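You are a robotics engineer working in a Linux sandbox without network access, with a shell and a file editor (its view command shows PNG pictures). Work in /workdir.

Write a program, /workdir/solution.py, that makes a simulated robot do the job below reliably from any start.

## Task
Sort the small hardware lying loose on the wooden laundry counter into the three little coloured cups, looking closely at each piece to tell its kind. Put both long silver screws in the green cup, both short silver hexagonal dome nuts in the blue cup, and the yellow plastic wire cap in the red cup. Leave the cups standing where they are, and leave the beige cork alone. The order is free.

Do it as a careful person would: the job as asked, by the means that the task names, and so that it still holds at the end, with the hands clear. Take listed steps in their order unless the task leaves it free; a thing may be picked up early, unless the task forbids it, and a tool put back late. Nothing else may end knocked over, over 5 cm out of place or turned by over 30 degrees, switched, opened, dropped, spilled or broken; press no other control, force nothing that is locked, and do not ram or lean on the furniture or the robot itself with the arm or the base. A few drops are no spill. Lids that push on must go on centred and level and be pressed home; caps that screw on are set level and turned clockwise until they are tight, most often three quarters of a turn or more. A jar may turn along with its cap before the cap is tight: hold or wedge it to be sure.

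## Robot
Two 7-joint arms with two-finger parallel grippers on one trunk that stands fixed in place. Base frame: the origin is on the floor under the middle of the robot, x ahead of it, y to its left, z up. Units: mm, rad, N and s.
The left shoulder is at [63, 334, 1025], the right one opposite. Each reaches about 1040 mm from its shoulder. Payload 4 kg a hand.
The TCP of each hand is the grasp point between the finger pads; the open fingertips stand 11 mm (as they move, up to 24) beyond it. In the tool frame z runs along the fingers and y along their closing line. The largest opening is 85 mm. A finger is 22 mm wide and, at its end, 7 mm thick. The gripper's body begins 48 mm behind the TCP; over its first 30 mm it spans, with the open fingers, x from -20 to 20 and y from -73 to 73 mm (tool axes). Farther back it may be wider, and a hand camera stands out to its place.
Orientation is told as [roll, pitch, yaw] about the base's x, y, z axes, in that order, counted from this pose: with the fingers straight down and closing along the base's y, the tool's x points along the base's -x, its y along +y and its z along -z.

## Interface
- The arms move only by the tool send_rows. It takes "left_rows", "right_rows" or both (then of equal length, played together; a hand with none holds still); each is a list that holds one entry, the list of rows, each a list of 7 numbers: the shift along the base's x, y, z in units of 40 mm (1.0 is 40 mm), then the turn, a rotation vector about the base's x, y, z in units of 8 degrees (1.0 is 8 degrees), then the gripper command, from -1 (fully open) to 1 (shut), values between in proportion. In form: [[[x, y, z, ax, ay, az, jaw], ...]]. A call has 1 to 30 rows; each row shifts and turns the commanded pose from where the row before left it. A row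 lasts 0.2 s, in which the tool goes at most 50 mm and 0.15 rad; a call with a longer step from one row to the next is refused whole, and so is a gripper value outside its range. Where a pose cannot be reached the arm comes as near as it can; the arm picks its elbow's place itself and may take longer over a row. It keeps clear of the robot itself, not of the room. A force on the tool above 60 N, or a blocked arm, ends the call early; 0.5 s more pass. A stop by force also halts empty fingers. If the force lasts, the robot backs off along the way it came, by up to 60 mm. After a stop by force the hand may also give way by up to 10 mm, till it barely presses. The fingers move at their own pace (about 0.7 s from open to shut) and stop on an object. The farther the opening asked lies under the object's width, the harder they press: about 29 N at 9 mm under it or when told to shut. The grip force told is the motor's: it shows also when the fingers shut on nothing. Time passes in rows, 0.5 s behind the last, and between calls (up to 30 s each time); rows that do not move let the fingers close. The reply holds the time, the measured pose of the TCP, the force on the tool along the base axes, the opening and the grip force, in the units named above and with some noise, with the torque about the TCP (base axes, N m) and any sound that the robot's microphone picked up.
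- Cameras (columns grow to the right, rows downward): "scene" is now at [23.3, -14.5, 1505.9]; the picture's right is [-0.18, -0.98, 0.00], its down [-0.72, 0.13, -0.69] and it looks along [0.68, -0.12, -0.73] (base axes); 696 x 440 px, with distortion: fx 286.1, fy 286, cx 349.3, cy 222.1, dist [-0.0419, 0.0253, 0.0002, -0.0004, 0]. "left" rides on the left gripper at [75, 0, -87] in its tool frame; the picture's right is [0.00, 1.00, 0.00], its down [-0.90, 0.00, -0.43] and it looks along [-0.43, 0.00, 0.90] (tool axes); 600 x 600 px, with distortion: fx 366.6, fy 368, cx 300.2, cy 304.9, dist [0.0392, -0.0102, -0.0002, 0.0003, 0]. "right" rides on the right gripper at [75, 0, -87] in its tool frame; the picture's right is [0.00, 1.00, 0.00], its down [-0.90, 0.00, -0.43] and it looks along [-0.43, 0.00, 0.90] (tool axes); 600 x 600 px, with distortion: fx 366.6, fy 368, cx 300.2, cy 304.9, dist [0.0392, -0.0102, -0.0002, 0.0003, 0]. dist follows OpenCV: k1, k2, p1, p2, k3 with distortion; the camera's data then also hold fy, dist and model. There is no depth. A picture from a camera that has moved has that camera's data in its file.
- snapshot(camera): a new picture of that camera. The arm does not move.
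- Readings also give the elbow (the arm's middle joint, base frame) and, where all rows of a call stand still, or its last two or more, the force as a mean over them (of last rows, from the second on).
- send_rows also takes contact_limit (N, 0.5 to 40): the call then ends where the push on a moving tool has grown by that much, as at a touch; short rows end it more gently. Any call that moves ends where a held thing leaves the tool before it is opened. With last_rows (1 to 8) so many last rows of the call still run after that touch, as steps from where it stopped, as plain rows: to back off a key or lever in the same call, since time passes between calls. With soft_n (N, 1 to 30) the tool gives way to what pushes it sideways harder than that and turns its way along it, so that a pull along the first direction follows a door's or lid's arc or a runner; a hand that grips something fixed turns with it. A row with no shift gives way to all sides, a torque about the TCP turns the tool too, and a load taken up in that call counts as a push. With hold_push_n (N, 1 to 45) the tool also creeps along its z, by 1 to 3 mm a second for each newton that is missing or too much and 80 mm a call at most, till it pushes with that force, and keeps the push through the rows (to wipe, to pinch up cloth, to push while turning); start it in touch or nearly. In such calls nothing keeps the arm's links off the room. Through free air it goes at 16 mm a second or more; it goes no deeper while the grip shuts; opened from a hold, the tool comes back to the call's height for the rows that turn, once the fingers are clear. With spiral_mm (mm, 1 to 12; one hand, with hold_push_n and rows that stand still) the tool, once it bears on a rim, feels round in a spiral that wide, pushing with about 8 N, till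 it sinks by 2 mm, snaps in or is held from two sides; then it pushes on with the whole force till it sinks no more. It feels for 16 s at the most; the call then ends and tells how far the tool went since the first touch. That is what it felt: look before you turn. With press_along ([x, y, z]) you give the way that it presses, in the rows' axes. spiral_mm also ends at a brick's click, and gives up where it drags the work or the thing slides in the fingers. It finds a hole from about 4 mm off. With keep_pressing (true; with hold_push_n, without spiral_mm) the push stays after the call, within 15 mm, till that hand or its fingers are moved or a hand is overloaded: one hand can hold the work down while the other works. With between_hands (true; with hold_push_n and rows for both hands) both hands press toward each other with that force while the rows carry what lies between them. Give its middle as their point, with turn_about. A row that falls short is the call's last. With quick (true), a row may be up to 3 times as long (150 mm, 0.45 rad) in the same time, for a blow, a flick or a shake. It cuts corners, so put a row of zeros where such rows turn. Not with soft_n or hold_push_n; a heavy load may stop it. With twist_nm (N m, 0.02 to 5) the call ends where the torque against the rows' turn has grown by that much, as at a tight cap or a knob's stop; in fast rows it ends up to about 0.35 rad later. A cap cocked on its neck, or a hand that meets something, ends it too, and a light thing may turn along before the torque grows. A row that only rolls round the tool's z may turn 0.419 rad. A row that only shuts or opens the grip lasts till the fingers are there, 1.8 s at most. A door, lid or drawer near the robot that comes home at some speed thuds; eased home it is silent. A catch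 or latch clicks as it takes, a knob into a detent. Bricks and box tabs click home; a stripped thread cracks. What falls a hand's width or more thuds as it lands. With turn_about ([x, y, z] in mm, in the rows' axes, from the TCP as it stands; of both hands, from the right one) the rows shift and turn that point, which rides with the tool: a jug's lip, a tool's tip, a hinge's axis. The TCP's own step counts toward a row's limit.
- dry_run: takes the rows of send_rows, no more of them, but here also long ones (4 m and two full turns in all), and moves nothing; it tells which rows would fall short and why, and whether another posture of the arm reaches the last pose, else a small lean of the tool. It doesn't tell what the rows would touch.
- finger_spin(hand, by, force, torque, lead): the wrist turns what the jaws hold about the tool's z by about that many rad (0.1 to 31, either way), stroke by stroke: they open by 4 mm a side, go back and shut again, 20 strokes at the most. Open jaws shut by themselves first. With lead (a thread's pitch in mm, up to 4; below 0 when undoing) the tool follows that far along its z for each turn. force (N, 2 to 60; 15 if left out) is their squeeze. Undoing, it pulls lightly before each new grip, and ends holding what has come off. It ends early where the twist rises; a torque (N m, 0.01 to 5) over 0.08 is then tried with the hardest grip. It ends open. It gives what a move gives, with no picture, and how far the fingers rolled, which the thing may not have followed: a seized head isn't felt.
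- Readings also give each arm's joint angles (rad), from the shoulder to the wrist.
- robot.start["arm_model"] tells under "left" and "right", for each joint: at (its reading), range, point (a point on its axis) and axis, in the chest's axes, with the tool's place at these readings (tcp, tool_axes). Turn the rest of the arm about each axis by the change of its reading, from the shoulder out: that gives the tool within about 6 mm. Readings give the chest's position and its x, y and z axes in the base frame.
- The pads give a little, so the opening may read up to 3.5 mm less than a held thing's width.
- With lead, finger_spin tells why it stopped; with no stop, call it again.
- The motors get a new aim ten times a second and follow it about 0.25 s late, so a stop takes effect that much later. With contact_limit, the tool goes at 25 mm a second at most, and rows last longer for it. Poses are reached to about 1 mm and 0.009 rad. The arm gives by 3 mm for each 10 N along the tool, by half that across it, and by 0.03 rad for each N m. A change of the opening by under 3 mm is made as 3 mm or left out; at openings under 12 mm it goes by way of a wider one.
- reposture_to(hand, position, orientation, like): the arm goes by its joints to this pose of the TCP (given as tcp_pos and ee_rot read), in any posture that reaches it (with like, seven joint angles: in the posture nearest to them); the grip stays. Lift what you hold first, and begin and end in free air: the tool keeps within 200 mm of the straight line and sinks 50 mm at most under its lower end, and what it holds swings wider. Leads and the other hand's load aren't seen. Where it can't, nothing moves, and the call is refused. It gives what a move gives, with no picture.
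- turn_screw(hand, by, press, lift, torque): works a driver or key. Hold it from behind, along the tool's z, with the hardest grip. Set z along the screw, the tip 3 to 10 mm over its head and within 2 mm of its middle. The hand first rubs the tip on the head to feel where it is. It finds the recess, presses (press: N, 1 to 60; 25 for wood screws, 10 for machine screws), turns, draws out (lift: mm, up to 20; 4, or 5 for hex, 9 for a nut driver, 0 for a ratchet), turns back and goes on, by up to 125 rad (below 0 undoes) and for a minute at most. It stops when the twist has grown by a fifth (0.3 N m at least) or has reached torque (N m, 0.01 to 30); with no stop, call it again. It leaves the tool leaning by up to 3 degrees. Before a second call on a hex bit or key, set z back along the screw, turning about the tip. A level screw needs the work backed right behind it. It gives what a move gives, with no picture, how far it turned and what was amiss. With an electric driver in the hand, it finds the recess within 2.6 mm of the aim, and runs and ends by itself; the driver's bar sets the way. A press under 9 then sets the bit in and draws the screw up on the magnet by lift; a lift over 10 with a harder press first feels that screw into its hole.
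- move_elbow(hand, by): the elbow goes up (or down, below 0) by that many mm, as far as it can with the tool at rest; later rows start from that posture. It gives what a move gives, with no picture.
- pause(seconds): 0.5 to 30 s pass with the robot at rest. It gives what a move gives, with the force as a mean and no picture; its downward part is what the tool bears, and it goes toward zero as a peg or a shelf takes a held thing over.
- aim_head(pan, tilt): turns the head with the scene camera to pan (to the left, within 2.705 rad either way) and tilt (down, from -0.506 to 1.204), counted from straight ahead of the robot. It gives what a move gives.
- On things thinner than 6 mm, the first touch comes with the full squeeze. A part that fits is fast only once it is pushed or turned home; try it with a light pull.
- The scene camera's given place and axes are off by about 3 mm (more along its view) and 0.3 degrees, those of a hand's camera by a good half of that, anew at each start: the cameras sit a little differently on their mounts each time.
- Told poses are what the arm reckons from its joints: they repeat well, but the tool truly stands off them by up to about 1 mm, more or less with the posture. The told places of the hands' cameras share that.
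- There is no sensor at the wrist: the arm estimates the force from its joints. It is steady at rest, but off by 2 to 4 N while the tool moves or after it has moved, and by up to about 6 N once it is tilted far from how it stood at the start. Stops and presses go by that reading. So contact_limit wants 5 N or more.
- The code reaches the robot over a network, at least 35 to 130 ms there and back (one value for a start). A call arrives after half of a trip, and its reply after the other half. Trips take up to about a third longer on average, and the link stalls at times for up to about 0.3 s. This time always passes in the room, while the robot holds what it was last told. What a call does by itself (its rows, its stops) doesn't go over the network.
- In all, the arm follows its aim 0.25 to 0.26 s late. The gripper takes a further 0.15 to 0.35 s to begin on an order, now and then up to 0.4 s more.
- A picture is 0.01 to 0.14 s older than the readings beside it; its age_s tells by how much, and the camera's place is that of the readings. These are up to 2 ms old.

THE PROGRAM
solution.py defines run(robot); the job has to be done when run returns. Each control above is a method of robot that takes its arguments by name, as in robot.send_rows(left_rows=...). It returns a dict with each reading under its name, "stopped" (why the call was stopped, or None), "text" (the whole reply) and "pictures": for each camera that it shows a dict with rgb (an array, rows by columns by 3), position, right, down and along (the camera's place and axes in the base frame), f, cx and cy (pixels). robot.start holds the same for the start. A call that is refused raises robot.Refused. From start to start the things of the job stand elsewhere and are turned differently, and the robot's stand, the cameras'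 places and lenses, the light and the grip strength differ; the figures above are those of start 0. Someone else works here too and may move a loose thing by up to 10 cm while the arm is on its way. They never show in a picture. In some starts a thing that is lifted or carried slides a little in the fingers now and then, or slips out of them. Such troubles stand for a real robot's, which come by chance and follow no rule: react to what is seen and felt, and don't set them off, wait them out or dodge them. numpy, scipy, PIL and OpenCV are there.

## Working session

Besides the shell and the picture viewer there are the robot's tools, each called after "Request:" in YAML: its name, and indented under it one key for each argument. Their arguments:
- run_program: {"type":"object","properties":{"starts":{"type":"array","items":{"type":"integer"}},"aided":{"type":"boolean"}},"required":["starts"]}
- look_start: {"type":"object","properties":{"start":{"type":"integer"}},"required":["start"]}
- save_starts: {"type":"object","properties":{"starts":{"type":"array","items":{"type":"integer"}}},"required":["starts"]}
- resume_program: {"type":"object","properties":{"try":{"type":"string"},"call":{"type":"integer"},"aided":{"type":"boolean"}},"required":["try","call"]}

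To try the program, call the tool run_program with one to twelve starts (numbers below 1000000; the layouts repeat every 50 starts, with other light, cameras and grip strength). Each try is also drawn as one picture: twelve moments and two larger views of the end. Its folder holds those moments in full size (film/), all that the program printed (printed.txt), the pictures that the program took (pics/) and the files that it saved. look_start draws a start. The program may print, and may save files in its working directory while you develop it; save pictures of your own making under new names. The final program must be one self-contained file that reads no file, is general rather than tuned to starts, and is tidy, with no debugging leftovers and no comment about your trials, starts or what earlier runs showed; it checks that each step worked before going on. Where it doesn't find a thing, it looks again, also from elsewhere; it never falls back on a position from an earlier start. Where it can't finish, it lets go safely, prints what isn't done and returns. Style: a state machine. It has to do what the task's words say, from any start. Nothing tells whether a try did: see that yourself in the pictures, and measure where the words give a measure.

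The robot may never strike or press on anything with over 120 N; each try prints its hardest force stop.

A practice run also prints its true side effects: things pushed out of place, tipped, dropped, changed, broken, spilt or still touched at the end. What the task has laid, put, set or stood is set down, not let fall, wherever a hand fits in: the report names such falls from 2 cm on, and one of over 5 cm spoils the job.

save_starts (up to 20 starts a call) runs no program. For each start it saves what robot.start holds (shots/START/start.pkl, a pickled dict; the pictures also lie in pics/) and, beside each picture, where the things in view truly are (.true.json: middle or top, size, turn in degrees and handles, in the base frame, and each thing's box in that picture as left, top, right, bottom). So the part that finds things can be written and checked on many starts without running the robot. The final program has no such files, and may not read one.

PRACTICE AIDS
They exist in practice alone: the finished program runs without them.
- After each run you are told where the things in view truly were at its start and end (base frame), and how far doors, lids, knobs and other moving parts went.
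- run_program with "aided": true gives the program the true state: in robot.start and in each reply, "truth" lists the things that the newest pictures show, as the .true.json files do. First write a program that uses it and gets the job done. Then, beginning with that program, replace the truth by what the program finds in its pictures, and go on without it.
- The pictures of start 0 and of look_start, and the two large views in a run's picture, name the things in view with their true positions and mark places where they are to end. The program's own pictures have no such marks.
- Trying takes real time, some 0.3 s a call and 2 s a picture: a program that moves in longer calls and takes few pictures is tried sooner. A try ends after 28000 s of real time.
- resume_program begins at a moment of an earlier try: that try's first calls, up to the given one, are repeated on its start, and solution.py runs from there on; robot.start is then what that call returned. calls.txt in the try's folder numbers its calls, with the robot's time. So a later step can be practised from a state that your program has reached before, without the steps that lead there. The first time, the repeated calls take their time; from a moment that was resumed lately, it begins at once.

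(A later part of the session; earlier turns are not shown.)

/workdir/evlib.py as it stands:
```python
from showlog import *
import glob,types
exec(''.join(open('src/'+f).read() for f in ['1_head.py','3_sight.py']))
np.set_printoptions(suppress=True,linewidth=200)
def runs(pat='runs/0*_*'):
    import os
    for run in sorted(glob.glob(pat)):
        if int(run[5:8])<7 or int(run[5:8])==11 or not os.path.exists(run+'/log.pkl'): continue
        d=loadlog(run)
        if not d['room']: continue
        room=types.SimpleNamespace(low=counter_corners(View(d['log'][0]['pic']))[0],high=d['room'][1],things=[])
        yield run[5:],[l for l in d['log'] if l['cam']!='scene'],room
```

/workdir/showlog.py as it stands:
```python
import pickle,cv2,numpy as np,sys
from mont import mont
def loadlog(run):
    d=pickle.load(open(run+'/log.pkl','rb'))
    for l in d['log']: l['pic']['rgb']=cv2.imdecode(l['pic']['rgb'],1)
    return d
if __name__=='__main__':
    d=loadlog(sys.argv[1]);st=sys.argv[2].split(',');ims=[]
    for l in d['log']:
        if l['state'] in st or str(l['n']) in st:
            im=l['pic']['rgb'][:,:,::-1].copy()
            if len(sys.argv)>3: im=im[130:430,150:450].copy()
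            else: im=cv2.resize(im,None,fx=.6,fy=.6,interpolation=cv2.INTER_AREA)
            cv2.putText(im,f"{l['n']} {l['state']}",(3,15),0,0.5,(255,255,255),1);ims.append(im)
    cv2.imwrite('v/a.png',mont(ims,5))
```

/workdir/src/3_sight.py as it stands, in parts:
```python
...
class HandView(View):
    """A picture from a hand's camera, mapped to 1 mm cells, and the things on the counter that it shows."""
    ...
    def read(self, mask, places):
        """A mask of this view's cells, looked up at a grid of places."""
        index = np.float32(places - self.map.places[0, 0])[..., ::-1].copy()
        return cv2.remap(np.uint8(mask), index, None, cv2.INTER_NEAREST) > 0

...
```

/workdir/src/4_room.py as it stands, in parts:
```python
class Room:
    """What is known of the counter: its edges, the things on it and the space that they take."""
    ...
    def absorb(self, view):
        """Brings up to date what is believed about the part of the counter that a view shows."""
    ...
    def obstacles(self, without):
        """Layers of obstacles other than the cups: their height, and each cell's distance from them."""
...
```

Request:
run_program:
  starts: [15,25,26,27,28,29,69,65]
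  aided: true

```text
start 15: the program ran to its end; ended at 342 s after 190 calls; force stops 0; side effects: none; picture: runs/016_start15/film.png
truly, at the start (base frame, mm): wood screw middle [527.0, -341.0, 903.0], turned 101.0 degrees; muffin cup middle [825.0, -159.0, 916.0], turned -174.0 degrees; wood screw middle [764.0, -79.0, 903.0], turned 26.0 degrees; cap nut middle [483.0, -174.0, 906.0], turned -70.0 degrees; muffin cup middle [694.0, -72.0, 916.0], turned 162.0 degrees; cap nut middle [517.0, -62.0, 906.0], turned -179.0 degrees; wire cap middle [567.0, -69.0, 911.0], turned 130.0 degrees; muffin cup middle [627.0, 106.0, 916.0], turned -32.0 degrees; cork middle [660.0, 266.0, 915.0], turned 90.0 degrees; nuts drawer middle [349.0, -622.0, 1162.0], slid to 0.0 (shut 0.0, open 100.0); empty root soda can middle [560.0, -510.0, 961.0], turned 120.0 degrees; tumble dryer start button middle [484.0, 365.0, 760.0], slid to -0.0 (shut 0.0, open 2.0)
truly, at the end (base frame, mm): muffin cup middle [825.0, -159.0, 916.0], turned -174.0 degrees; cap nut middle [704.0, -64.0, 913.0], turned -71.0 degrees; muffin cup middle [695.0, -72.0, 916.0], turned 161.0 degrees; cap nut middle [693.0, -73.0, 910.0], turned 171.0 degrees; wire cap middle [639.0, 114.0, 917.0], turned 133.0 degrees; muffin cup middle [627.0, 106.0, 916.0], turned -32.0 degrees; cap nut middle [315.0, -600.0, 1155.0], turned -177.0 degrees; shelf pin middle [383.0, -600.0, 1217.0], turned 177.0 degrees; shelf pins drawer middle [349.0, -622.0, 1229.0], slid to 0.0 (shut 0.0, open 100.0); nuts drawer middle [349.0, -622.0, 1162.0], slid to 0.0 (shut 0.0, open 100.0); felt pads drawer middle [349.0, -622.0, 1295.0], slid to 0.0 (shut 0.0, open 100.0); bumpers drawer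 middle [230.0, -622.0, 1162.0], slid to 0.0 (shut 0.0, open 100.0); magnets drawer middle [112.0, -623.0, 1162.0], slid to 0.0 (shut 0.0, open 100.0); empty root soda can middle [560.0, -510.0, 961.0], turned 120.0 degrees; tuesday morning slider middle [230.0, -681.0, 967.0], slid to 42.0 (shut 0.0, open 42.0); wednesday morning slider middle [272.0, -681.0, 935.0], slid to 0.0 (shut 0.0, open 42.0)
truly, parts that move: nuts drawer slides from 0 (shut) to 100 (open) mm: 0 at the start, 0 to 0 on the way, 0 at the end; tumble dryer start button slides from 0 (shut) to 2 (open) mm: -0 at the start, -0 to -0 on the way, -0 at the end; wednesday morning slider slides from 0 (shut) to 42 (open) mm: 0 at the start, 0 to 0 on the way, 0 at the end; shelf pins drawer slides from 0 (shut) to 100 (open) mm: 0 at the start, 0 to 0 on the way, 0 at the end; felt pads drawer slides from 0 (shut) to 100 (open) mm: 0 at the start, 0 to 0 on the way, 0 at the end; bumpers drawer slides from 0 (shut) to 100 (open) mm: 0 at the start, 0 to 0 on the way, 0 at the end; tuesday morning slider slides from 0 (shut) to 42 (open) mm: 42 at the start, 42 to 42 on the way, 42 at the end; left minus contact slides from 0 (shut) to 4 (open) mm: -0 at the start, -0 to -0 on the way, -0 at the end

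start 25: the program ran to its end; ended at 232 s after 142 calls; force stops 0; side effects: none; picture: runs/016_start25/film.png
truly, at the start (base frame, mm): wood screw middle [495.0, -32.0, 903.0], turned -40.0 degrees; muffin cup middle [601.0, -312.0, 916.0], turned 12.0 degrees; wood screw middle [443.0, -80.0, 903.0], turned -49.0 degrees; cap nut middle [592.0, -486.0, 906.0], turned -136.0 degrees; muffin cup middle [647.0, -206.0, 916.0], turned -119.0 degrees; cap nut middle [495.0, 24.0, 906.0], turned 151.0 degrees; wire cap middle [451.0, -219.0, 911.0], turned 79.0 degrees; muffin cup middle [578.0, -44.0, 916.0], turned -16.0 degrees; empty root soda can middle [510.0, -560.0, 961.0], turned 120.0 degrees; empty lime fizz can middle [510.0, -650.0, 961.0], turned 90.0 degrees; nuts drawer middle [299.0, -673.0, 1162.0], slid to 0.0 (shut 0.0, open 100.0); shelf pins drawer middle [299.0, -673.0, 1229.0], slid to 0.0 (shut 0.0, open 100.0); rechargeable battery middle [670.0, -521.0, 907.0], turned 90.0 degrees; rechargeable battery middle [670.0, -556.0, 907.0], turned 98.0 degrees; door bumper middle [214.0, -650.0, 1153.0], turned 177.0 degrees; felt pad middle [265.0, -650.0, 1283.0], turned 177.0 degrees
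truly, at the end (base frame, mm): wood screw middle [601.0, -312.0, 907.0], turned -81.0 degrees; muffin cup middle [601.0, -312.0, 916.0], turned 12.0 degrees; wood screw middle [603.0, -307.0, 911.0], turned -119.0 degrees; cap nut middle [657.0, -200.0, 912.0], turned 25.0 degrees; muffin cup middle [647.0, -206.0, 916.0], turned -119.0 degrees; cap nut middle [644.0, -207.0, 910.0], turned 102.0 degrees; wire cap middle [580.0, -45.0, 915.0], turned 82.0 degrees; muffin cup middle [578.0, -44.0, 916.0], turned -17.0 degrees; shelf pins drawer middle [299.0, -673.0, 1229.0], slid to 0.0 (shut 0.0, open 100.0); nuts drawer middle [299.0, -673.0, 1162.0], slid to 0.0 (shut 0.0, open 100.0); empty root soda can middle [510.0, -560.0, 961.0], turned 120.0 degrees; empty lime fizz can middle [510.0, -650.0, 961.0], turned 90.0 degrees
truly, parts that move: nuts drawer slides from 0 (shut) to 100 (open) mm: 0 at the start, 0 to 0 on the way, 0 at the end; shelf pins drawer slides from 0 (shut) to 100 (open) mm: 0 at the start, 0 to 0 on the way, 0 at the end; felt pads drawer slides from 0 (shut) to 100 (open) mm: 0 at the start, 0 to 0 on the way, 0 at the end; wire caps drawer slides from 0 (shut) to 100 (open) mm: 0 at the start, 0 to 0 on the way, 0 at the end; bumpers drawer slides from 0 (shut) to 100 (open) mm: 0 at the start, 0 to 0 on the way, 0 at the end; left minus contact slides from 0 (shut) to 4 (open) mm: -0 at the start, -0 to -0 on the way, -0 at the end; right minus contact slides from 0 (shut) to 4 (open) mm: -0 at the start, -0 to -0 on the way, -0 at the end; peg drawer slides from 0 (shut) to 450 (open) mm: 0 at the start, 0 to 0 on the way, 0 at the end

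start 26: the program ran to its end; ended at 246 s after 146 calls; force stops 0; side effects: none; picture: runs/016_start26/film.png
truly, at the start (base frame, mm): wood screw middle [588.0, -261.0, 903.0], turned -32.0 degrees; muffin cup middle [740.0, -259.0, 916.0], turned 81.0 degrees; wood screw middle [554.0, -412.0, 903.0], turned 4.0 degrees; cap nut middle [484.0, -322.0, 906.0], turned -70.0 degrees; muffin cup middle [812.0, -136.0, 916.0], turned 94.0 degrees; cap nut middle [565.0, -127.0, 906.0], turned 0.0 degrees; wire cap middle [525.0, -144.0, 911.0], turned 162.0 degrees; muffin cup middle [711.0, -39.0, 916.0], turned -134.0 degrees; felt pad middle [383.0, -600.0, 1283.0], turned 178.0 degrees; shelf pins drawer middle [349.0, -622.0, 1229.0], slid to 0.0 (shut 0.0, open 100.0); felt pad middle [349.0, -618.0, 1283.0], turned 179.0 degrees; felt pads drawer middle [349.0, -622.0, 1295.0], slid to 0.0 (shut 0.0, open 100.0); cork middle [660.0, 94.0, 915.0], turned 90.0 degrees; knobs drawer middle [230.0, -622.0, 1295.0], slid to 0.0 (shut 0.0, open 100.0); empty root soda can middle [560.0, -510.0, 961.0], turned 120.0 degrees; screws drawer middle [349.0, -622.0, 1362.0], slid to 0.0 (shut 0.0, open 100.0)
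truly, at the end (base frame, mm): muffin cup middle [740.0, -259.0, 916.0], turned 81.0 degrees; muffin cup middle [812.0, -136.0, 916.0], turned 94.0 degrees; wire cap middle [716.0, -36.0, 915.0], turned 171.0 degrees; muffin cup middle [711.0, -39.0, 916.0], turned -134.0 degrees; shelf pin middle [383.0, -600.0, 1217.0], turned 177.0 degrees; shelf pins drawer middle [349.0, -622.0, 1229.0], slid to 0.0 (shut 0.0, open 100.0); nuts drawer middle [349.0, -622.0, 1162.0], slid to 0.0 (shut 0.0, open 100.0); felt pads drawer middle [349.0, -622.0, 1295.0], slid to 0.0 (shut 0.0, open 100.0); bumpers drawer middle [230.0, -622.0, 1162.0], slid to 0.0 (shut 0.0, open 100.0); magnets drawer middle [112.0, -623.0, 1162.0], slid to 0.0 (shut 0.0, open 100.0); empty root soda can middle [560.0, -510.0, 961.0], turned 120.0 degrees; wednesday morning slider middle [272.0, -681.0, 935.0], slid to 0.0 (shut 0.0, open 42.0); empty lime fizz can middle [560.0, -600.0, 961.0], turned 90.0 degrees
truly, parts that move: shelf pins drawer slides from 0 (shut) to 100 (open) mm: 0 at the start, 0 to 0 on the way, 0 at the end; felt pads drawer slides from 0 (shut) to 100 (open) mm: 0 at the start, 0 to 0 on the way, 0 at the end; knobs drawer slides from 0 (shut) to 100 (open) mm: 0 at the start, 0 to 0 on the way, 0 at the end; screws drawer slides from 0 (shut) to 100 (open) mm: 0 at the start, 0 to 0 on the way, 0 at the end; nuts drawer slides from 0 (shut) to 100 (open) mm: 0 at the start, 0 to 0 on the way, 0 at the end; bumpers drawer slides from 0 (shut) to 100 (open) mm: 0 at the start, 0 to 0 on the way, 0 at the end; wednesday morning slider slides from 0 (shut) to 42 (open) mm: 0 at the start, 0 to 0 on the way, 0 at the end; left minus contact slides from 0 (shut) to 4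 (open) mm: -0 at the start, -0 to -0 on the way, -0 at the end

start 27: the program ran to its end; ended at 241 s after 146 calls; force stops 0; side effects: none; picture: runs/016_start27/film.png
truly, at the start (base frame, mm): wood screw middle [484.0, -218.0, 903.0], turned -2.0 degrees; muffin cup middle [567.0, -286.0, 916.0], turned 132.0 degrees; wood screw middle [381.0, -278.0, 903.0], turned 20.0 degrees; cap nut middle [526.0, -469.0, 906.0], turned 127.0 degrees; muffin cup middle [565.0, -134.0, 916.0], turned -75.0 degrees; cap nut middle [475.0, 151.0, 906.0], turned -5.0 degrees; wire cap middle [362.0, -142.0, 911.0], turned -167.0 degrees; muffin cup middle [375.0, -54.0, 916.0], turned -21.0 degrees; empty root soda can middle [410.0, -560.0, 961.0], turned 120.0 degrees; empty lime fizz can middle [410.0, -650.0, 961.0], turned 90.0 degrees; cork middle [429.0, 130.0, 915.0], turned 90.0 degrees; rechargeable battery middle [570.0, -521.0, 907.0], turned 90.0 degrees; rechargeable battery middle [570.0, -556.0, 907.0], turned 98.0 degrees; rechargeable battery middle [570.0, -591.0, 907.0], turned 106.0 degrees; rechargeable battery middle [571.0, -626.0, 907.0], turned 114.0 degrees; tea towel middle [750.0, -350.0, 1257.0], its own corners [[765.0, -497.0, 1171.0], [766.0, -226.0, 1146.0], [724.0, -208.0, 1161.0], [742.0, -484.0, 1145.0]], 15% lying open
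truly, at the end (base frame, mm): wood screw middle [567.0, -286.0, 907.0], turned -80.0 degrees; muffin cup middle [567.0, -286.0, 916.0], turned 132.0 degrees; cap nut middle [577.0, -133.0, 911.0], turned 17.0 degrees; muffin cup middle [566.0, -134.0, 916.0], turned -75.0 degrees; cap nut middle [560.0, -134.0, 910.0], turned -12.0 degrees; wire cap middle [365.0, -58.0, 916.0], turned -141.0 degrees; muffin cup middle [375.0, -54.0, 916.0], turned -21.0 degrees; empty root soda can middle [410.0, -560.0, 961.0], turned 120.0 degrees; nuts drawer middle [199.0, -672.0, 1162.0], slid to 0.0 (shut 0.0, open 100.0); laundry basket middle [600.0, 565.0, 985.0], turned 90.0 degrees; empty lime fizz can middle [410.0, -650.0, 961.0], turned 90.0 degrees; cork middle [429.0, 130.0, 915.0], turned 90.0 degrees; rechargeable battery middle [570.0, -521.0, 907.0], turned 90.0 degrees; tea towel middle [750.0, -350.0, 1257.0], its own corners [[765.0, -497.0, 1171.0], [766.0, -226.0, 1146.0], [724.0, -208.0, 1161.0], [742.0, -484.0, 1145.0]], 15% lying open
truly, parts that move: left minus contact slides from 0 (shut) to 4 (open) mm: -0 at the start, -0 to -0 on the way, -0 at the end; nuts drawer slides from 0 (shut) to 100 (open) mm: 0 at the start, 0 to 0 on the way, 0 at the end; monday morning slider slides from 0 (shut) to 42 (open) mm: 42 at the start, 42 to 42 on the way, 42 at the end; right minus contact slides from 0 (shut) to 4 (open) mm: -0 at the start, -0 to -0 on the way, -0 at the end; peg drawer slides from 0 (shut) to 450 (open) mm: 0 at the start, 0 to 0 on the way, 0 at the end; iron heat dial turns from 0 (shut) to 270 (open) degrees: 0 at the start, 0 to 0 on the way, 0 at the end; tumble dryer start button slides from 0 (shut) to 2 (open) mm: -0 at the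 start, -0 to -0 on the way, -0 at the end; tumble dryer power button slides from 0 (shut) to 2 (open) mm: -0 at the start, -0 to -0 on the way, -0 at the end

start 28: the program ran to its end; ended at 251 s after 146 calls; force stops 0; side effects: none; picture: runs/016_start28/film.png
truly, at the start (base frame, mm): wood screw middle [757.0, -229.0, 903.0], turned 19.0 degrees; muffin cup middle [860.0, -406.0, 916.0], turned -166.0 degrees; wood screw middle [591.0, -43.0, 903.0], turned -33.0 degrees; cap nut middle [595.0, -410.0, 906.0], turned 8.0 degrees; muffin cup middle [731.0, -298.0, 916.0], turned 5.0 degrees; cap nut middle [799.0, -143.0, 906.0], turned 28.0 degrees; wire cap middle [561.0, -162.0, 911.0], turned -178.0 degrees; muffin cup middle [704.0, -135.0, 916.0], turned -13.0 degrees; cork middle [710.0, 46.0, 915.0], turned 90.0 degrees; wire cap middle [246.0, -600.0, 1226.0], turned -179.0 degrees; spare drawer knob middle [314.0, -600.0, 1292.0], turned 175.0 degrees; door bumper middle [246.0, -600.0, 1153.0], turned 178.0 degrees; spare drawer knob middle [246.0, -600.0, 1292.0], turned 177.0 degrees; wire caps drawer middle [280.0, -622.0, 1229.0], slid to 0.0 (shut 0.0, open 100.0); bumpers drawer middle [280.0, -622.0, 1162.0], slid to 0.0 (shut 0.0, open 100.0); shelf pins drawer middle [399.0, -622.0, 1229.0], slid to 0.0 (shut 0.0, open 100.0)
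truly, at the end (base frame, mm): muffin cup middle [860.0, -406.0, 916.0], turned -166.0 degrees; wood screw middle [861.0, -404.0, 910.0], turned -94.0 degrees; cap nut middle [742.0, -302.0, 913.0], turned 68.0 degrees; muffin cup middle [731.0, -298.0, 916.0], turned 5.0 degrees; wire cap middle [705.0, -134.0, 915.0], turned -173.0 degrees; muffin cup middle [704.0, -135.0, 916.0], turned -13.0 degrees; door bumper middle [246.0, -600.0, 1153.0], turned 178.0 degrees; wire caps drawer middle [280.0, -622.0, 1229.0], slid to 0.0 (shut 0.0, open 100.0); bumpers drawer middle [280.0, -622.0, 1162.0], slid to 0.0 (shut 0.0, open 100.0); knobs drawer middle [280.0, -622.0, 1295.0], slid to 0.0 (shut 0.0, open 100.0); shelf pins drawer middle [399.0, -622.0, 1229.0], slid to 0.0 (shut 0.0, open 100.0); felt pad middle [433.0, -600.0, 1283.0], turned 178.0 degrees; felt pad middle [399.0, -618.0, 1283.0], turned 179.0 degrees; nuts drawer middle [399.0, -622.0, 1162.0], slid to 0.0 (shut 0.0, open 100.0); felt pads drawer middle [399.0, -622.0, 1295.0], slid to 0.0 (shut 0.0, open 100.0); magnets drawer middle [162.0, -622.0, 1162.0], slid to 0.0 (shut 0.0, open 100.0)
truly, parts that move: wire caps drawer slides from 0 (shut) to 100 (open) mm: 0 at the start, 0 to 0 on the way, 0 at the end; bumpers drawer slides from 0 (shut) to 100 (open) mm: 0 at the start, 0 to 0 on the way, 0 at the end; shelf pins drawer slides from 0 (shut) to 100 (open) mm: 0 at the start, 0 to 0 on the way, 0 at the end; nuts drawer slides from 0 (shut) to 100 (open) mm: 0 at the start, 0 to 0 on the way, 0 at the end; knobs drawer slides from 0 (shut) to 100 (open) mm: 0 at the start, 0 to 0 on the way, 0 at the end; left minus contact slides from 0 (shut) to 4 (open) mm: -0 at the start, -0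 to -0 on the way, -0 at the end; right minus contact slides from 0 (shut) to 4 (open) mm: -0 at the start, -0 to -0 on the way, -0 at the end; peg drawer slides from 0 (shut) to 450 (open) mm: 0 at the start, 0 to 0 on the way, 0 at the end

start 29: the program ran to its end; ended at 288 s after 158 calls; force stops 0; side effects: none; picture: runs/016_start29/film.png
truly, at the start (base frame, mm): wood screw middle [753.0, -188.0, 903.0], turned -63.0 degrees; muffin cup middle [575.0, -203.0, 916.0], turned 27.0 degrees; wood screw middle [543.0, 70.0, 903.0], turned 128.0 degrees; cap nut middle [636.0, -441.0, 906.0], turned 100.0 degrees; muffin cup middle [774.0, -102.0, 916.0], turned -47.0 degrees; cap nut middle [666.0, 128.0, 906.0], turned 49.0 degrees; wire cap middle [528.0, 166.0, 911.0], turned 85.0 degrees; muffin cup middle [648.0, -42.0, 916.0], turned 154.0 degrees; cork middle [650.0, 180.0, 915.0], turned 90.0 degrees; nuts drawer middle [399.0, -622.0, 1162.0], slid to 0.0 (shut 0.0, open 100.0); door bumper middle [246.0, -600.0, 1153.0], turned 178.0 degrees; empty root soda can middle [610.0, -510.0, 961.0], turned 120.0 degrees; door bumper middle [280.0, -618.0, 1153.0], turned 176.0 degrees; shelf pins drawer middle [399.0, -622.0, 1229.0], slid to 0.0 (shut 0.0, open 100.0); felt pad middle [433.0, -600.0, 1283.0], turned 178.0 degrees; bumpers drawer middle [280.0, -622.0, 1162.0], slid to 0.0 (shut 0.0, open 100.0)
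truly, at the end (base frame, mm): wood screw middle [575.0, -206.0, 913.0], turned -94.0 degrees; muffin cup middle [575.0, -203.0, 916.0], turned 27.0 degrees; wood screw middle [575.0, -200.0, 909.0], turned 111.0 degrees; cap nut middle [783.0, -109.0, 911.0], turned 52.0 degrees; muffin cup middle [774.0, -102.0, 916.0], turned -47.0 degrees; cap nut middle [772.0, -99.0, 910.0], turned -42.0 degrees; wire cap middle [659.0, -50.0, 917.0], turned 72.0 degrees; muffin cup middle [648.0, -42.0, 916.0], turned 154.0 degrees; cap nut middle [365.0, -600.0, 1155.0], turned -177.0 degrees; wire caps drawer middle [280.0, -622.0, 1229.0], slid to 0.0 (shut 0.0, open 100.0); bumpers drawer middle [280.0, -622.0, 1162.0], slid to 0.0 (shut 0.0, open 100.0); shelf pin middle [399.0, -618.0, 1217.0], turned 175.0 degrees; shelf pins drawer middle [399.0, -622.0, 1229.0], slid to 0.0 (shut 0.0, open 100.0); felt pad middle [433.0, -600.0, 1283.0], turned 178.0 degrees; nuts drawer middle [399.0, -622.0, 1162.0], slid to 0.0 (shut 0.0, open 100.0); felt pads drawer middle [399.0, -622.0, 1295.0], slid to 0.0 (shut 0.0, open 100.0)
truly, parts that move: nuts drawer slides from 0 (shut) to 100 (open) mm: 0 at the start, 0 to 0 on the way, 0 at the end; shelf pins drawer slides from 0 (shut) to 100 (open) mm: 0 at the start, 0 to 0 on the way, 0 at the end; bumpers drawer slides from 0 (shut) to 100 (open) mm: 0 at the start, 0 to 0 on the way, 0 at the end; wire caps drawer slides from 0 (shut) to 100 (open) mm: 0 at the start, 0 to 0 on the way, 0 at the end; knobs drawer slides from 0 (shut) to 100 (open) mm: 0 at the start, 0 to 0 on the way, 0 at the end; felt pads drawer slides from 0 (shut) to 100 (open) mm: 0 at the start, 0 to 0 on the way, 0 at the end; left minus contact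 slides from 0 (shut) to 4 (open) mm: -0 at the start, -0 to -0 on the way, -0 at the end; right minus contact slides from 0 (shut) to 4 (open) mm: -0 at the start, -0 to -0 on the way, -0 at the end

start 69: the program ran to its end; ended at 263 s after 154 calls; force stops 0; side effects: none; picture: runs/016_start69/film.png
truly, at the start (base frame, mm): wood screw middle [765.0, -422.0, 903.0], turned 70.0 degrees; muffin cup middle [811.0, -197.0, 916.0], turned -57.0 degrees; wood screw middle [710.0, 39.0, 903.0], turned -65.0 degrees; cap nut middle [844.0, -391.0, 906.0], turned 178.0 degrees; muffin cup middle [932.0, -159.0, 916.0], turned -23.0 degrees; cap nut middle [802.0, -127.0, 906.0], turned 10.0 degrees; wire cap middle [767.0, 114.0, 911.0], turned -81.0 degrees; muffin cup middle [824.0, 16.0, 916.0], turned -69.0 degrees; felt pad middle [433.0, -600.0, 1283.0], turned 178.0 degrees; nuts drawer middle [399.0, -622.0, 1162.0], slid to 0.0 (shut 0.0, open 100.0); door bumper middle [246.0, -600.0, 1153.0], turned 178.0 degrees; spare drawer knob middle [314.0, -600.0, 1292.0], turned 175.0 degrees; wire cap middle [246.0, -600.0, 1226.0], turned -179.0 degrees; shelf pins drawer middle [399.0, -622.0, 1229.0], slid to 0.0 (shut 0.0, open 100.0); bumpers drawer middle [280.0, -622.0, 1162.0], slid to 0.0 (shut 0.0, open 100.0); felt pad middle [399.0, -618.0, 1283.0], turned 179.0 degrees
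truly, at the end (base frame, mm): muffin cup middle [811.0, -197.0, 916.0], turned -57.0 degrees; wood screw middle [811.0, -197.0, 907.0], turned -88.0 degrees; muffin cup middle [932.0, -159.0, 916.0], turned -23.0 degrees; wire cap middle [830.0, 13.0, 915.0], turned -90.0 degrees; muffin cup middle [824.0, 16.0, 916.0], turned -69.0 degrees; wire cap middle [246.0, -600.0, 1226.0], turned -179.0 degrees; spare drawer knob middle [314.0, -600.0, 1292.0], turned 175.0 degrees; door bumper middle [246.0, -600.0, 1153.0], turned 178.0 degrees; wire caps drawer middle [280.0, -622.0, 1229.0], slid to 0.0 (shut 0.0, open 100.0); bumpers drawer middle [280.0, -622.0, 1162.0], slid to 0.0 (shut 0.0, open 100.0); button magnet middle [196.0, -600.0, 1152.0], turned 175.0 degrees; knobs drawer middle [280.0, -622.0, 1295.0], slid to 0.0 (shut 0.0, open 100.0); felt pad middle [433.0, -600.0, 1283.0], turned 178.0 degrees; shelf pins drawer middle [399.0, -622.0, 1229.0], slid to 0.0 (shut 0.0, open 100.0); felt pad middle [399.0, -618.0, 1283.0], turned 179.0 degrees; nuts drawer middle [399.0, -622.0, 1162.0], slid to 0.0 (shut 0.0, open 100.0)
truly, parts that move: nuts drawer slides from 0 (shut) to 100 (open) mm: 0 at the start, 0 to 0 on the way, 0 at the end; shelf pins drawer slides from 0 (shut) to 100 (open) mm: 0 at the start, 0 to 0 on the way, 0 at the end; bumpers drawer slides from 0 (shut) to 100 (open) mm: 0 at the start, 0 to 0 on the way, 0 at the end; wire caps drawer slides from 0 (shut) to 100 (open) mm: 0 at the start, 0 to 0 on the way, 0 at the end; knobs drawer slides from 0 (shut) to 100 (open) mm: 0 at the start, 0 to 0 on the way, 0 at the end; felt pads drawer slides from 0 (shut) to 100 (open) mm: 0 at the start, 0 to 0 on the way, 0 at the end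; left minus contact slides from 0 (shut) to 4 (open) mm: -0 at the start, -0 to -0 on the way, -0 at the end; right minus contact slides from 0 (shut) to 4 (open) mm: -0 at the start, -0 to -0 on the way, -0 at the end

start 65: the program ran to its end; ended at 330 s after 186 calls; force stops 0; side effects: none; picture: runs/016_start65/film.png
truly, at the start (base frame, mm): wood screw middle [527.0, -341.0, 903.0], turned 101.0 degrees; muffin cup middle [825.0, -159.0, 916.0], turned -174.0 degrees; wood screw middle [764.0, -79.0, 903.0], turned 26.0 degrees; cap nut middle [483.0, -174.0, 906.0], turned -70.0 degrees; muffin cup middle [694.0, -72.0, 916.0], turned 162.0 degrees; cap nut middle [517.0, -62.0, 906.0], turned -179.0 degrees; wire cap middle [567.0, -69.0, 911.0], turned 130.0 degrees; muffin cup middle [627.0, 106.0, 916.0], turned -32.0 degrees; spare drawer knob middle [264.0, -600.0, 1292.0], turned 175.0 degrees; felt pad middle [383.0, -600.0, 1283.0], turned 178.0 degrees; wire cap middle [196.0, -600.0, 1226.0], turned -179.0 degrees; door bumper middle [196.0, -600.0, 1153.0], turned 178.0 degrees; spare drawer knob middle [196.0, -600.0, 1292.0], turned 177.0 degrees; shelf pins drawer middle [349.0, -622.0, 1229.0], slid to 0.0 (shut 0.0, open 100.0); wall plug middle [264.0, -600.0, 1351.0], turned -179.0 degrees; felt pad middle [349.0, -618.0, 1283.0], turned 179.0 degrees
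truly, at the end (base frame, mm): wood screw middle [832.0, -160.0, 914.0], turned 106.0 degrees; muffin cup middle [825.0, -159.0, 916.0], turned -174.0 degrees; wood screw middle [820.0, -164.0, 916.0], turned -54.0 degrees; cap nut middle [706.0, -69.0, 913.0], turned -74.0 degrees; muffin cup middle [694.0, -72.0, 916.0], turned 161.0 degrees; cap nut middle [691.0, -74.0, 910.0], turned 171.0 degrees; wire cap middle [639.0, 115.0, 917.0], turned 147.0 degrees; muffin cup middle [627.0, 106.0, 916.0], turned -32.0 degrees; cap nut middle [315.0, -600.0, 1155.0], turned -177.0 degrees; shelf pin middle [383.0, -600.0, 1217.0], turned 177.0 degrees; felt pad middle [383.0, -600.0, 1283.0], turned 178.0 degrees; shelf pins drawer middle [349.0, -622.0, 1229.0], slid to 0.0 (shut 0.0, open 100.0); nuts drawer middle [349.0, -622.0, 1162.0], slid to 0.0 (shut 0.0, open 100.0); felt pads drawer middle [349.0, -622.0, 1295.0], slid to 0.0 (shut 0.0, open 100.0); bumpers drawer middle [230.0, -622.0, 1162.0], slid to 0.0 (shut 0.0, open 100.0); screws drawer middle [349.0, -622.0, 1362.0], slid to 0.0 (shut 0.0, open 100.0)
truly, parts that move: shelf pins drawer slides from 0 (shut) to 100 (open) mm: 0 at the start, 0 to 0 on the way, 0 at the end; nuts drawer slides from 0 (shut) to 100 (open) mm: 0 at the start, 0 to 0 on the way, 0 at the end; wire caps drawer slides from 0 (shut) to 100 (open) mm: 0 at the start, 0 to 0 on the way, 0 at the end; felt pads drawer slides from 0 (shut) to 100 (open) mm: 0 at the start, 0 to 0 on the way, 0 at the end; bumpers drawer slides from 0 (shut) to 100 (open) mm: 0 at the start, 0 to 0 on the way, 0 at the end; screws drawer slides from 0 (shut) to 100 (open) mm: 0 at the start, 0 to 0 on the way, 0 at the end; left minus contact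 slides from 0 (shut) to 4 (open) mm: -0 at the start, -0 to -0 on the way, -0 at the end; right minus contact slides from 0 (shut) to 4 (open) mm: -0 at the start, -0 to -0 on the way, -0 at the end
```

```bash
cd /workdir && python3 chk.py 'runs/016*'; for r in runs/016_start15 runs/016_start65; do echo == $r; awk '/STATE APPROACH .* screw\[[78]/{f=1} /STATE (CARRY|RECOVER)/{f=0} f' $r/printed.txt | sed -E 's/ q\[.*el\[[^]]*\]//' | grep -vE "STATE APP" | cut -c1-90 | awk '!/#/ || /w[0-9]\.[0-9]/'; done
```

```text
== 016_start15 falls [15.7, 12.8, 16.2, 16.0, 12.8] tries 7 search 0 carry 5 setdown 0 norefine 0 areas ['231', '257', '332', '181', '322']
     grasp: the fingers missed the screw
     grasp: the fingers missed the screw
       #156 send t279.2 r [774.2, -79.4, 929.6] w0.0 stopped in row 1 (right hand): the held thing left the tool; the commanded pose is now the measured one 
     in cups [[('nut', 12, 13), ('nut', 2, 10)], [('cap', 14, 17)], [('screw', 7, 14), ('screw', 3, 15)]]
== 016_start25 falls [16.0, 11.6, 12.3, 12.3, 15.6] tries 5 search 0 carry 5 setdown 0 norefine 0 areas ['213', '178', '320', '94', '344']
     in cups [[('nut', 11, 12), ('nut', 3, 10)], [('screw', 0, 7), ('screw', 5, 11)], [('cap', 2, 15)]]
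== 016_start26 falls [16.7, 13.7, 11.9, 17.9, 11.3] tries 5 search 0 carry 5 setdown 0 norefine 0 areas ['238', '114', '160', '329', '327']
     in cups [[('nut', 12, 13), ('nut', 5, 10)], [('cap', 5, 15)], [('screw', 2, 9), ('screw', 5, 11)]]
== 016_start27 falls [15.9, 13.3, 10.2, 13.2, 15.7] tries 5 search 0 carry 5 setdown 0 norefine 0 areas ['231', '295', '210', '353', '365']
     in cups [[('nut', 11, 11), ('nut', 6, 10)], [('cap', 10, 16)], [('screw', 0, 7), ('screw', 4, 12)]]
== 016_start28 falls [12.1, 15.6, 12.5, 16.2, 15.1] tries 5 search 0 carry 5 setdown 0 norefine 0 areas ['170', '221', '121', '288', '401']
     in cups [[('screw', 5, 11), ('screw', 2, 10)], [('nut', 11, 13), ('nut', 9, 10)], [('cap', 1, 15)]]
== 016_start29 falls [12.6, 14.2, 13.4, 11.5, 18.5] tries 6 search 0 carry 5 setdown 0 norefine 0 areas ['248', '221', '185', '297', '329']
     grasp: the fingers met something beside the nut
     moved 139 APPROACH empty root soda can [ 605. -514.  962.] 2 by 6.0
     in cups [[('cap', 13, 17)], [('nut', 11, 11), ('nut', 3, 10)], [('screw', 3, 13), ('screw', 3, 9)]]
== 016_start65 falls [16.5, 13.3, 16.9, 15.4, 21.8] tries 7 search 0 carry 5 setdown 0 norefine 0 areas ['217', '224', '359', '134', '289']
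     grasp: the fingers missed the screw
     grasp: the fingers missed the screw
     in cups [[('nut', 12, 13), ('nut', 3, 10)], [('cap', 15, 17)], [('screw', 7, 14), ('screw', 7, 16)]]
== 016_start69 falls [16.6, 12.0, 16.4, 19.9, 15.7] tries 5 search 0 carry 5 setdown 0 norefine 0 areas ['99', '127', '246', '416', '337']
     in cups [[('cap', 6, 15)], [('screw', 5, 12), ('screw', 0, 7)], [('nut', 14, 16), ('nut', 8, 10)]]
== runs/016_start15
   plan screw left [763.33 -77.58 908.72  -1.12   0.13  -0.61] 15.2 8.1
   plan screw right [763.33 -77.58 904.88  -1.12   0.13   0.2 ] 13.5 3.7
   refine [-1.1  1.2] [0.6 0. ]
STATE GRASP 79 screw[763.4 -78.6]
   touch [-0.21 -0.57 -0.32  0.    0.    0.  ]
   sink [-0.04 -0.83 -1.12 -0.01  0.   -0.  ]
  #85 send t157.6 r [759.0, -81.8, 927.0] w9.3 F[-0.6, 0.0, 0.8]  
  #86 send t159.4 r [758.8, -80.9, 926.7] w9.3 F[-0.7, -0.1, 0.9] stopped in row 6 (right 
   sink [-0.57  0.13 -1.54  0.   -0.01  0.  ]
  #87 send t160.3 r [758.8, -80.9, 926.7] w9.3 F[-0.2, 0.2, 1.4]  
  #88 send t161.5 r [758.9, -81.2, 928.1] w0.0 F[0.0, -0.8, 4.3]  
grasp: the fingers missed the screw
   plan screw left [778.01 -72.37 907.06  -1.37   0.17  -0.58] 10.7 10.2
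   plan screw right [778.01 -72.37 906.14   1.77   0.15   0.27] 13.5 2.7
   refine [-0.5  0.4] [ 0.6 -0.2]
STATE GRASP 147 screw[778.  -74.4]
   touch [-0.41 -1.52 -0.39 -0.   -0.   -0.  ]
   sink [ 0.19 -0.95 -0.88 -0.    0.   -0.  ]
  #153 send t274.8 r [774.2, -79.4, 928.0] w8.1 F[-0.8, 0.5, 0.3]  
  #154 send t276.6 r [773.9, -79.6, 927.4] w8.4 F[-1.0, 0.1, 1.2] stopped in row 6 (right 
   sink [-0.16 -1.16 -1.59 -0.   -0.   -0.  ]
  #155 send t277.4 r [774.0, -79.4, 927.4] w8.4 F[-0.8, 0.3, 0.7]  
  #156 send t279.2 r [774.2, -79.4, 929.6] w0.0 F[-1.6, 0.7, 1.0] stopped in row 1 (right 
grasp: the fingers missed the screw
   plan screw left [789.91 -70.2  909.02  -1.55   0.21  -0.54] 12.5 8.1
   plan screw right [789.91 -70.2  906.14  -1.55   0.2    0.24] 13.9 3.9
   refine [-1.   1.2] [0.6 0. ]
STATE GRASP 167 screw[789.  -71.5]
   touch [ 0.06 -0.41 -0.45 -0.    0.    0.  ]
   sink [-0.04 -0.57 -1.09 -0.   -0.    0.  ]
  #173 send t318.0 r [784.4, -75.4, 927.7] w8.4 F[-2.5, -0.1, -0.8]  
  #174 send t319.6 r [784.3, -75.4, 927.4] w8.4 F[-2.2, 0.0, 1.1] stopped in row 5 (right 
   sink [-0.09 -0.54 -1.57  0.   -0.    0.  ]
  #175 send t320.4 r [784.4, -75.4, 927.4] w8.4 F[-2.3, -0.1, 0.5]  
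  #176 send t321.6 r [784.3, -75.3, 927.2] w4.3 F[-1.7, 0.8, 0.3]  
  #177 send t323.1 r [775.9, -86.2, 969.3] w4.3 F[-1.4, -1.2, -0.6]  
== runs/016_start65
   plan screw left [763.3  -77.16 908.72  -1.11   0.13  -0.6 ] 16.8 8.1
   plan screw right [763.3  -77.16 904.88  -1.11   0.13   0.2 ] 13.8 3.5
   refine [-0.5  1.4] [ 0.4 -1.2]
STATE GRASP 79 screw[763.9 -78. ]
   touch [ 0.11 -0.39 -0.01  0.    0.    0.  ]
   sink [-0.03 -0.52 -1.02  0.   -0.    0.  ]
  #85 send t157.4 r [759.7, -81.0, 927.1] w9.6 F[-0.9, -0.3, 1.0]  
  #86 send t159.1 r [759.7, -80.9, 926.8] w9.6 F[-1.5, -0.7, 1.6] stopped in row 5 (right 
   sink [-0.11 -0.45 -1.42  0.   -0.    0.  ]
  #87 send t159.9 r [759.8, -80.9, 926.8] w9.6 F[-1.2, -0.6, 1.1]  
  #88 send t161.1 r [760.1, -80.8, 929.0] w0.0 F[-1.6, 0.4, 3.5]  
grasp: the fingers missed the screw
   plan screw left [774.58 -72.57 905.94  -1.24   0.2   -0.44] 9.8 10.8
   plan screw right [774.58 -72.57 905.1    1.9    0.22   0.14] 17.3 2.5
   refine [ 0.7 -0.2] [ 0.2 -1.2]
STATE GRASP 147 screw[776.1 -75.1]
   touch [-0.72 -0.57 -0.44  0.   -0.01  0.  ]
   sink [-0.72 -0.67 -1.34  0.   -0.01  0.  ]
  #153 send t271.4 r [769.4, -76.6, 926.9] w7.9 F[-0.8, -0.5, 0.5]  
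  #154 send t273.2 r [769.4, -76.5, 926.5] w7.9 F[-1.4, -0.7, 1.4] stopped in row 6 (right
   sink [-0.76 -0.5  -1.83  0.   -0.   -0.  ]
  #155 send t274.1 r [769.4, -76.4, 926.5] w7.9 F[-1.1, -0.5, 2.0]  
  #156 send t275.4 r [769.8, -76.3, 928.4] w0.0 F[-1.1, -0.4, 4.2]  
grasp: the fingers missed the screw
   plan screw left [772.88 -69.06 905.94  -1.25   0.2   -0.44] 10.2 10.8
   plan screw right [772.88 -69.06 905.1    1.89   0.22   0.14] 22.1 2.5
   refine [ 2.1 -2. ] [0.4 1.2]
STATE GRASP 167 screw[775.8 -73.4]
   touch [-0.13  1.08 -0.83  0.    0.    0.  ]
  #172 send t309.0 l [769.9, -59.8, 926.9] w4.8 F[2.5, 0.1, 2.4]  
  #173 send t310.7 l [761.5, -39.0, 969.6] w4.8 F[2.8, 0.5, 2.7]  
```

```bash
cd /workdir && sed -E 's/ q\[.*el\[[^]]*\]//' runs/016_start29/printed.txt | cut -c1-150 | awk '/STATE INSPECT_CUP .* nut\[ *63/{f=1} f' | head -42; cat > showobs.py <<'P'
from evlib import *
exec(open('src/4_room.py').read())
name,log,r=next(runs(sys.argv[1]));upto=int(sys.argv[2])
room=Room(r.low,r.high)
for l in log:
    if l['n']>upto: break
    room.absorb(HandView(l['pic'],l['opening'],np.zeros(2),room))
L=room.obstacles(None)
im=np.zeros(room.seen.shape+(3,),np.uint8);im[room.seen]=(90,90,90);im[room.bare]=(60,120,170);im[L[1][1]==0]=(0,0,160);im[(L[0][1]==0)&(L[1][1]>0)]=(0,220,220);im[(L[0][1]==0)&(L[1][1]==0)]=(0,0,255)
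im=cv2.resize(im,None,fx=2,fy=2,interpolation=0)
for l in log:
    for t in l['truth'] or []:
        if t['centre'][2]<1000 and t['name'].endswith('can'):
            p=(np.array(t['centre'][:2])-room.cells[0,0]).astype(int);cv2.circle(im,(int(p[1]),int(p[0])),33,(255,255,255))
cv2.imwrite('v/b.png',im[::-1,::-1])
P
python3 showobs.py runs/016_start29 126; python3 showlog.py runs/016_start29 6,8,10,124,127,136,139
```

```text
STATE INSPECT_CUP 120 nut[ 636.9 -438.1]
   plan nut right [ 635.54 -441.9   901.32    1.23   -0.04   -0.11] 1.2 6.3
  #121 send t219.1 r [724.2, -99.9, 1068.3] w84.8 F[-0.6, -0.7, -0.1]  
   contents Contents(area=219.25, middle=array([-1.51140251,  2.59007982]))
STATE INSPECT_PIECE 122 nut[ 636.9 -438.1]
  #123 send t223.2 r [582.0, -438.3, 1068.6] w84.8 F[0.0, -1.1, -0.5]  
STATE APPROACH 124 nut[ 636.7 -441.1]
   plan nut right [ 635.3  -444.86  900.66    1.22   -0.02   -0.06] 0.9 6.9
  #125 send t228.2 r [635.9, -442.5, 1068.8] w31.2 F[0.6, -0.9, -0.7]  
  #126 send t232.9 r [636.2, -441.3, 967.2] w31.2 F[2.2, -0.3, -0.2]  
   refine [0.4 2. ] [-1.4 -1.2]
STATE GRASP 127 nut[ 637.1 -439.1]
  #128 send t234.3 r [638.1, -439.1, 958.6] w31.2 F[2.0, -0.2, 0.0]  
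  #129 send t236.6 r [636.0, -441.5, 934.8] w31.2 F[0.8, -0.4, 0.6] stopped in row 7 (right hand): the force on the tool changed by as much as was ask
grasp: the fingers met something beside the nut
STATE RECOVER 129 nut[ 637.1 -439.1]
  #130 send t238.1 r [636.1, -438.6, 1069.0] w31.2 F[-0.2, 0.2, -1.0]  
  #131 send t240.9 r [458.2, -279.9, 1194.4] w31.2 F[0.7, -0.1, -0.9]  
  #132 repo t242.6 r [309.8, -350.4, 1214.2] w31.2 F[1.2, 0.5, -0.3]  
STATE CHOOSE 132 nut[ 637.1 -439.1]
STATE INSPECT_CUP 132 nut[ 637.1 -439.1]
   plan nut right [ 633.12 -439.77  900.      0.17    0.      0.  ] 0.1 7.5
  #133 send t247.1 r [724.6, -100.1, 1067.2] w85.2 F[-0.7, -0.3, -1.9]  
   contents Contents(area=218.0, middle=array([-1.60951835,  2.65481651]))
STATE INSPECT_PIECE 134 nut[ 637.1 -439.1]
  #135 send t250.6 r [561.4, -396.4, 1069.3] w85.2 F[0.7, 0.6, -0.9]  
STATE APPROACH 136 nut[ 636.1 -440.5]
   plan nut right [ 632.14 -441.31  900.      0.19    0.      0.  ] 0.1 7.5
  #137 send t254.1 r [632.0, -441.9, 1068.9] w30.8 F[0.7, 0.5, -0.7]  
  #138 send t258.8 r [632.3, -441.0, 966.2] w30.8 F[1.0, -1.0, 0.2]  
   refine [ 2.  -0.3] [-1.8 -1.2]
STATE GRASP 139 nut[ 638.  -440.8]
  #140 send t260.2 r [634.6, -441.4, 958.0] w30.8 F[1.7, -1.4, -0.5]  
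  #141 send t262.3 r [633.5, -441.0, 927.2] w30.8 F[0.2, -0.3, -0.8]  
  #142 send t264.3 r [634.0, -442.1, 923.1] w30.8 F[0.5, 0.0, 0.5] stopped in row 7 (right hand): the force on the tool changed by as much as was aske
   touch [-0.13 -0.52 -0.9  -0.   -0.   -0.  ]
  #143 send t265.1 r [633.2, -441.7, 925.6] w30.8 F[0.9, 0.0, -0.6]  
  #144 send t266.5 r [633.2, -441.9, 925.5] w15.2 F[1.1, 0.0, -0.6]  
  #145 send t267.7 r [634.3, -442.2, 967.5] w15.2 F[1.4, 0.0, -0.3]  
STATE CARRY 145 nut[ 638.  -440.8]
  #146 send t271.9 r [774.5, -100.8, 971.2] w15.2 F[0.7, -0.3, -1.5]  
   cup [-1.2 -3.3] 0.69 cost 5.5
```

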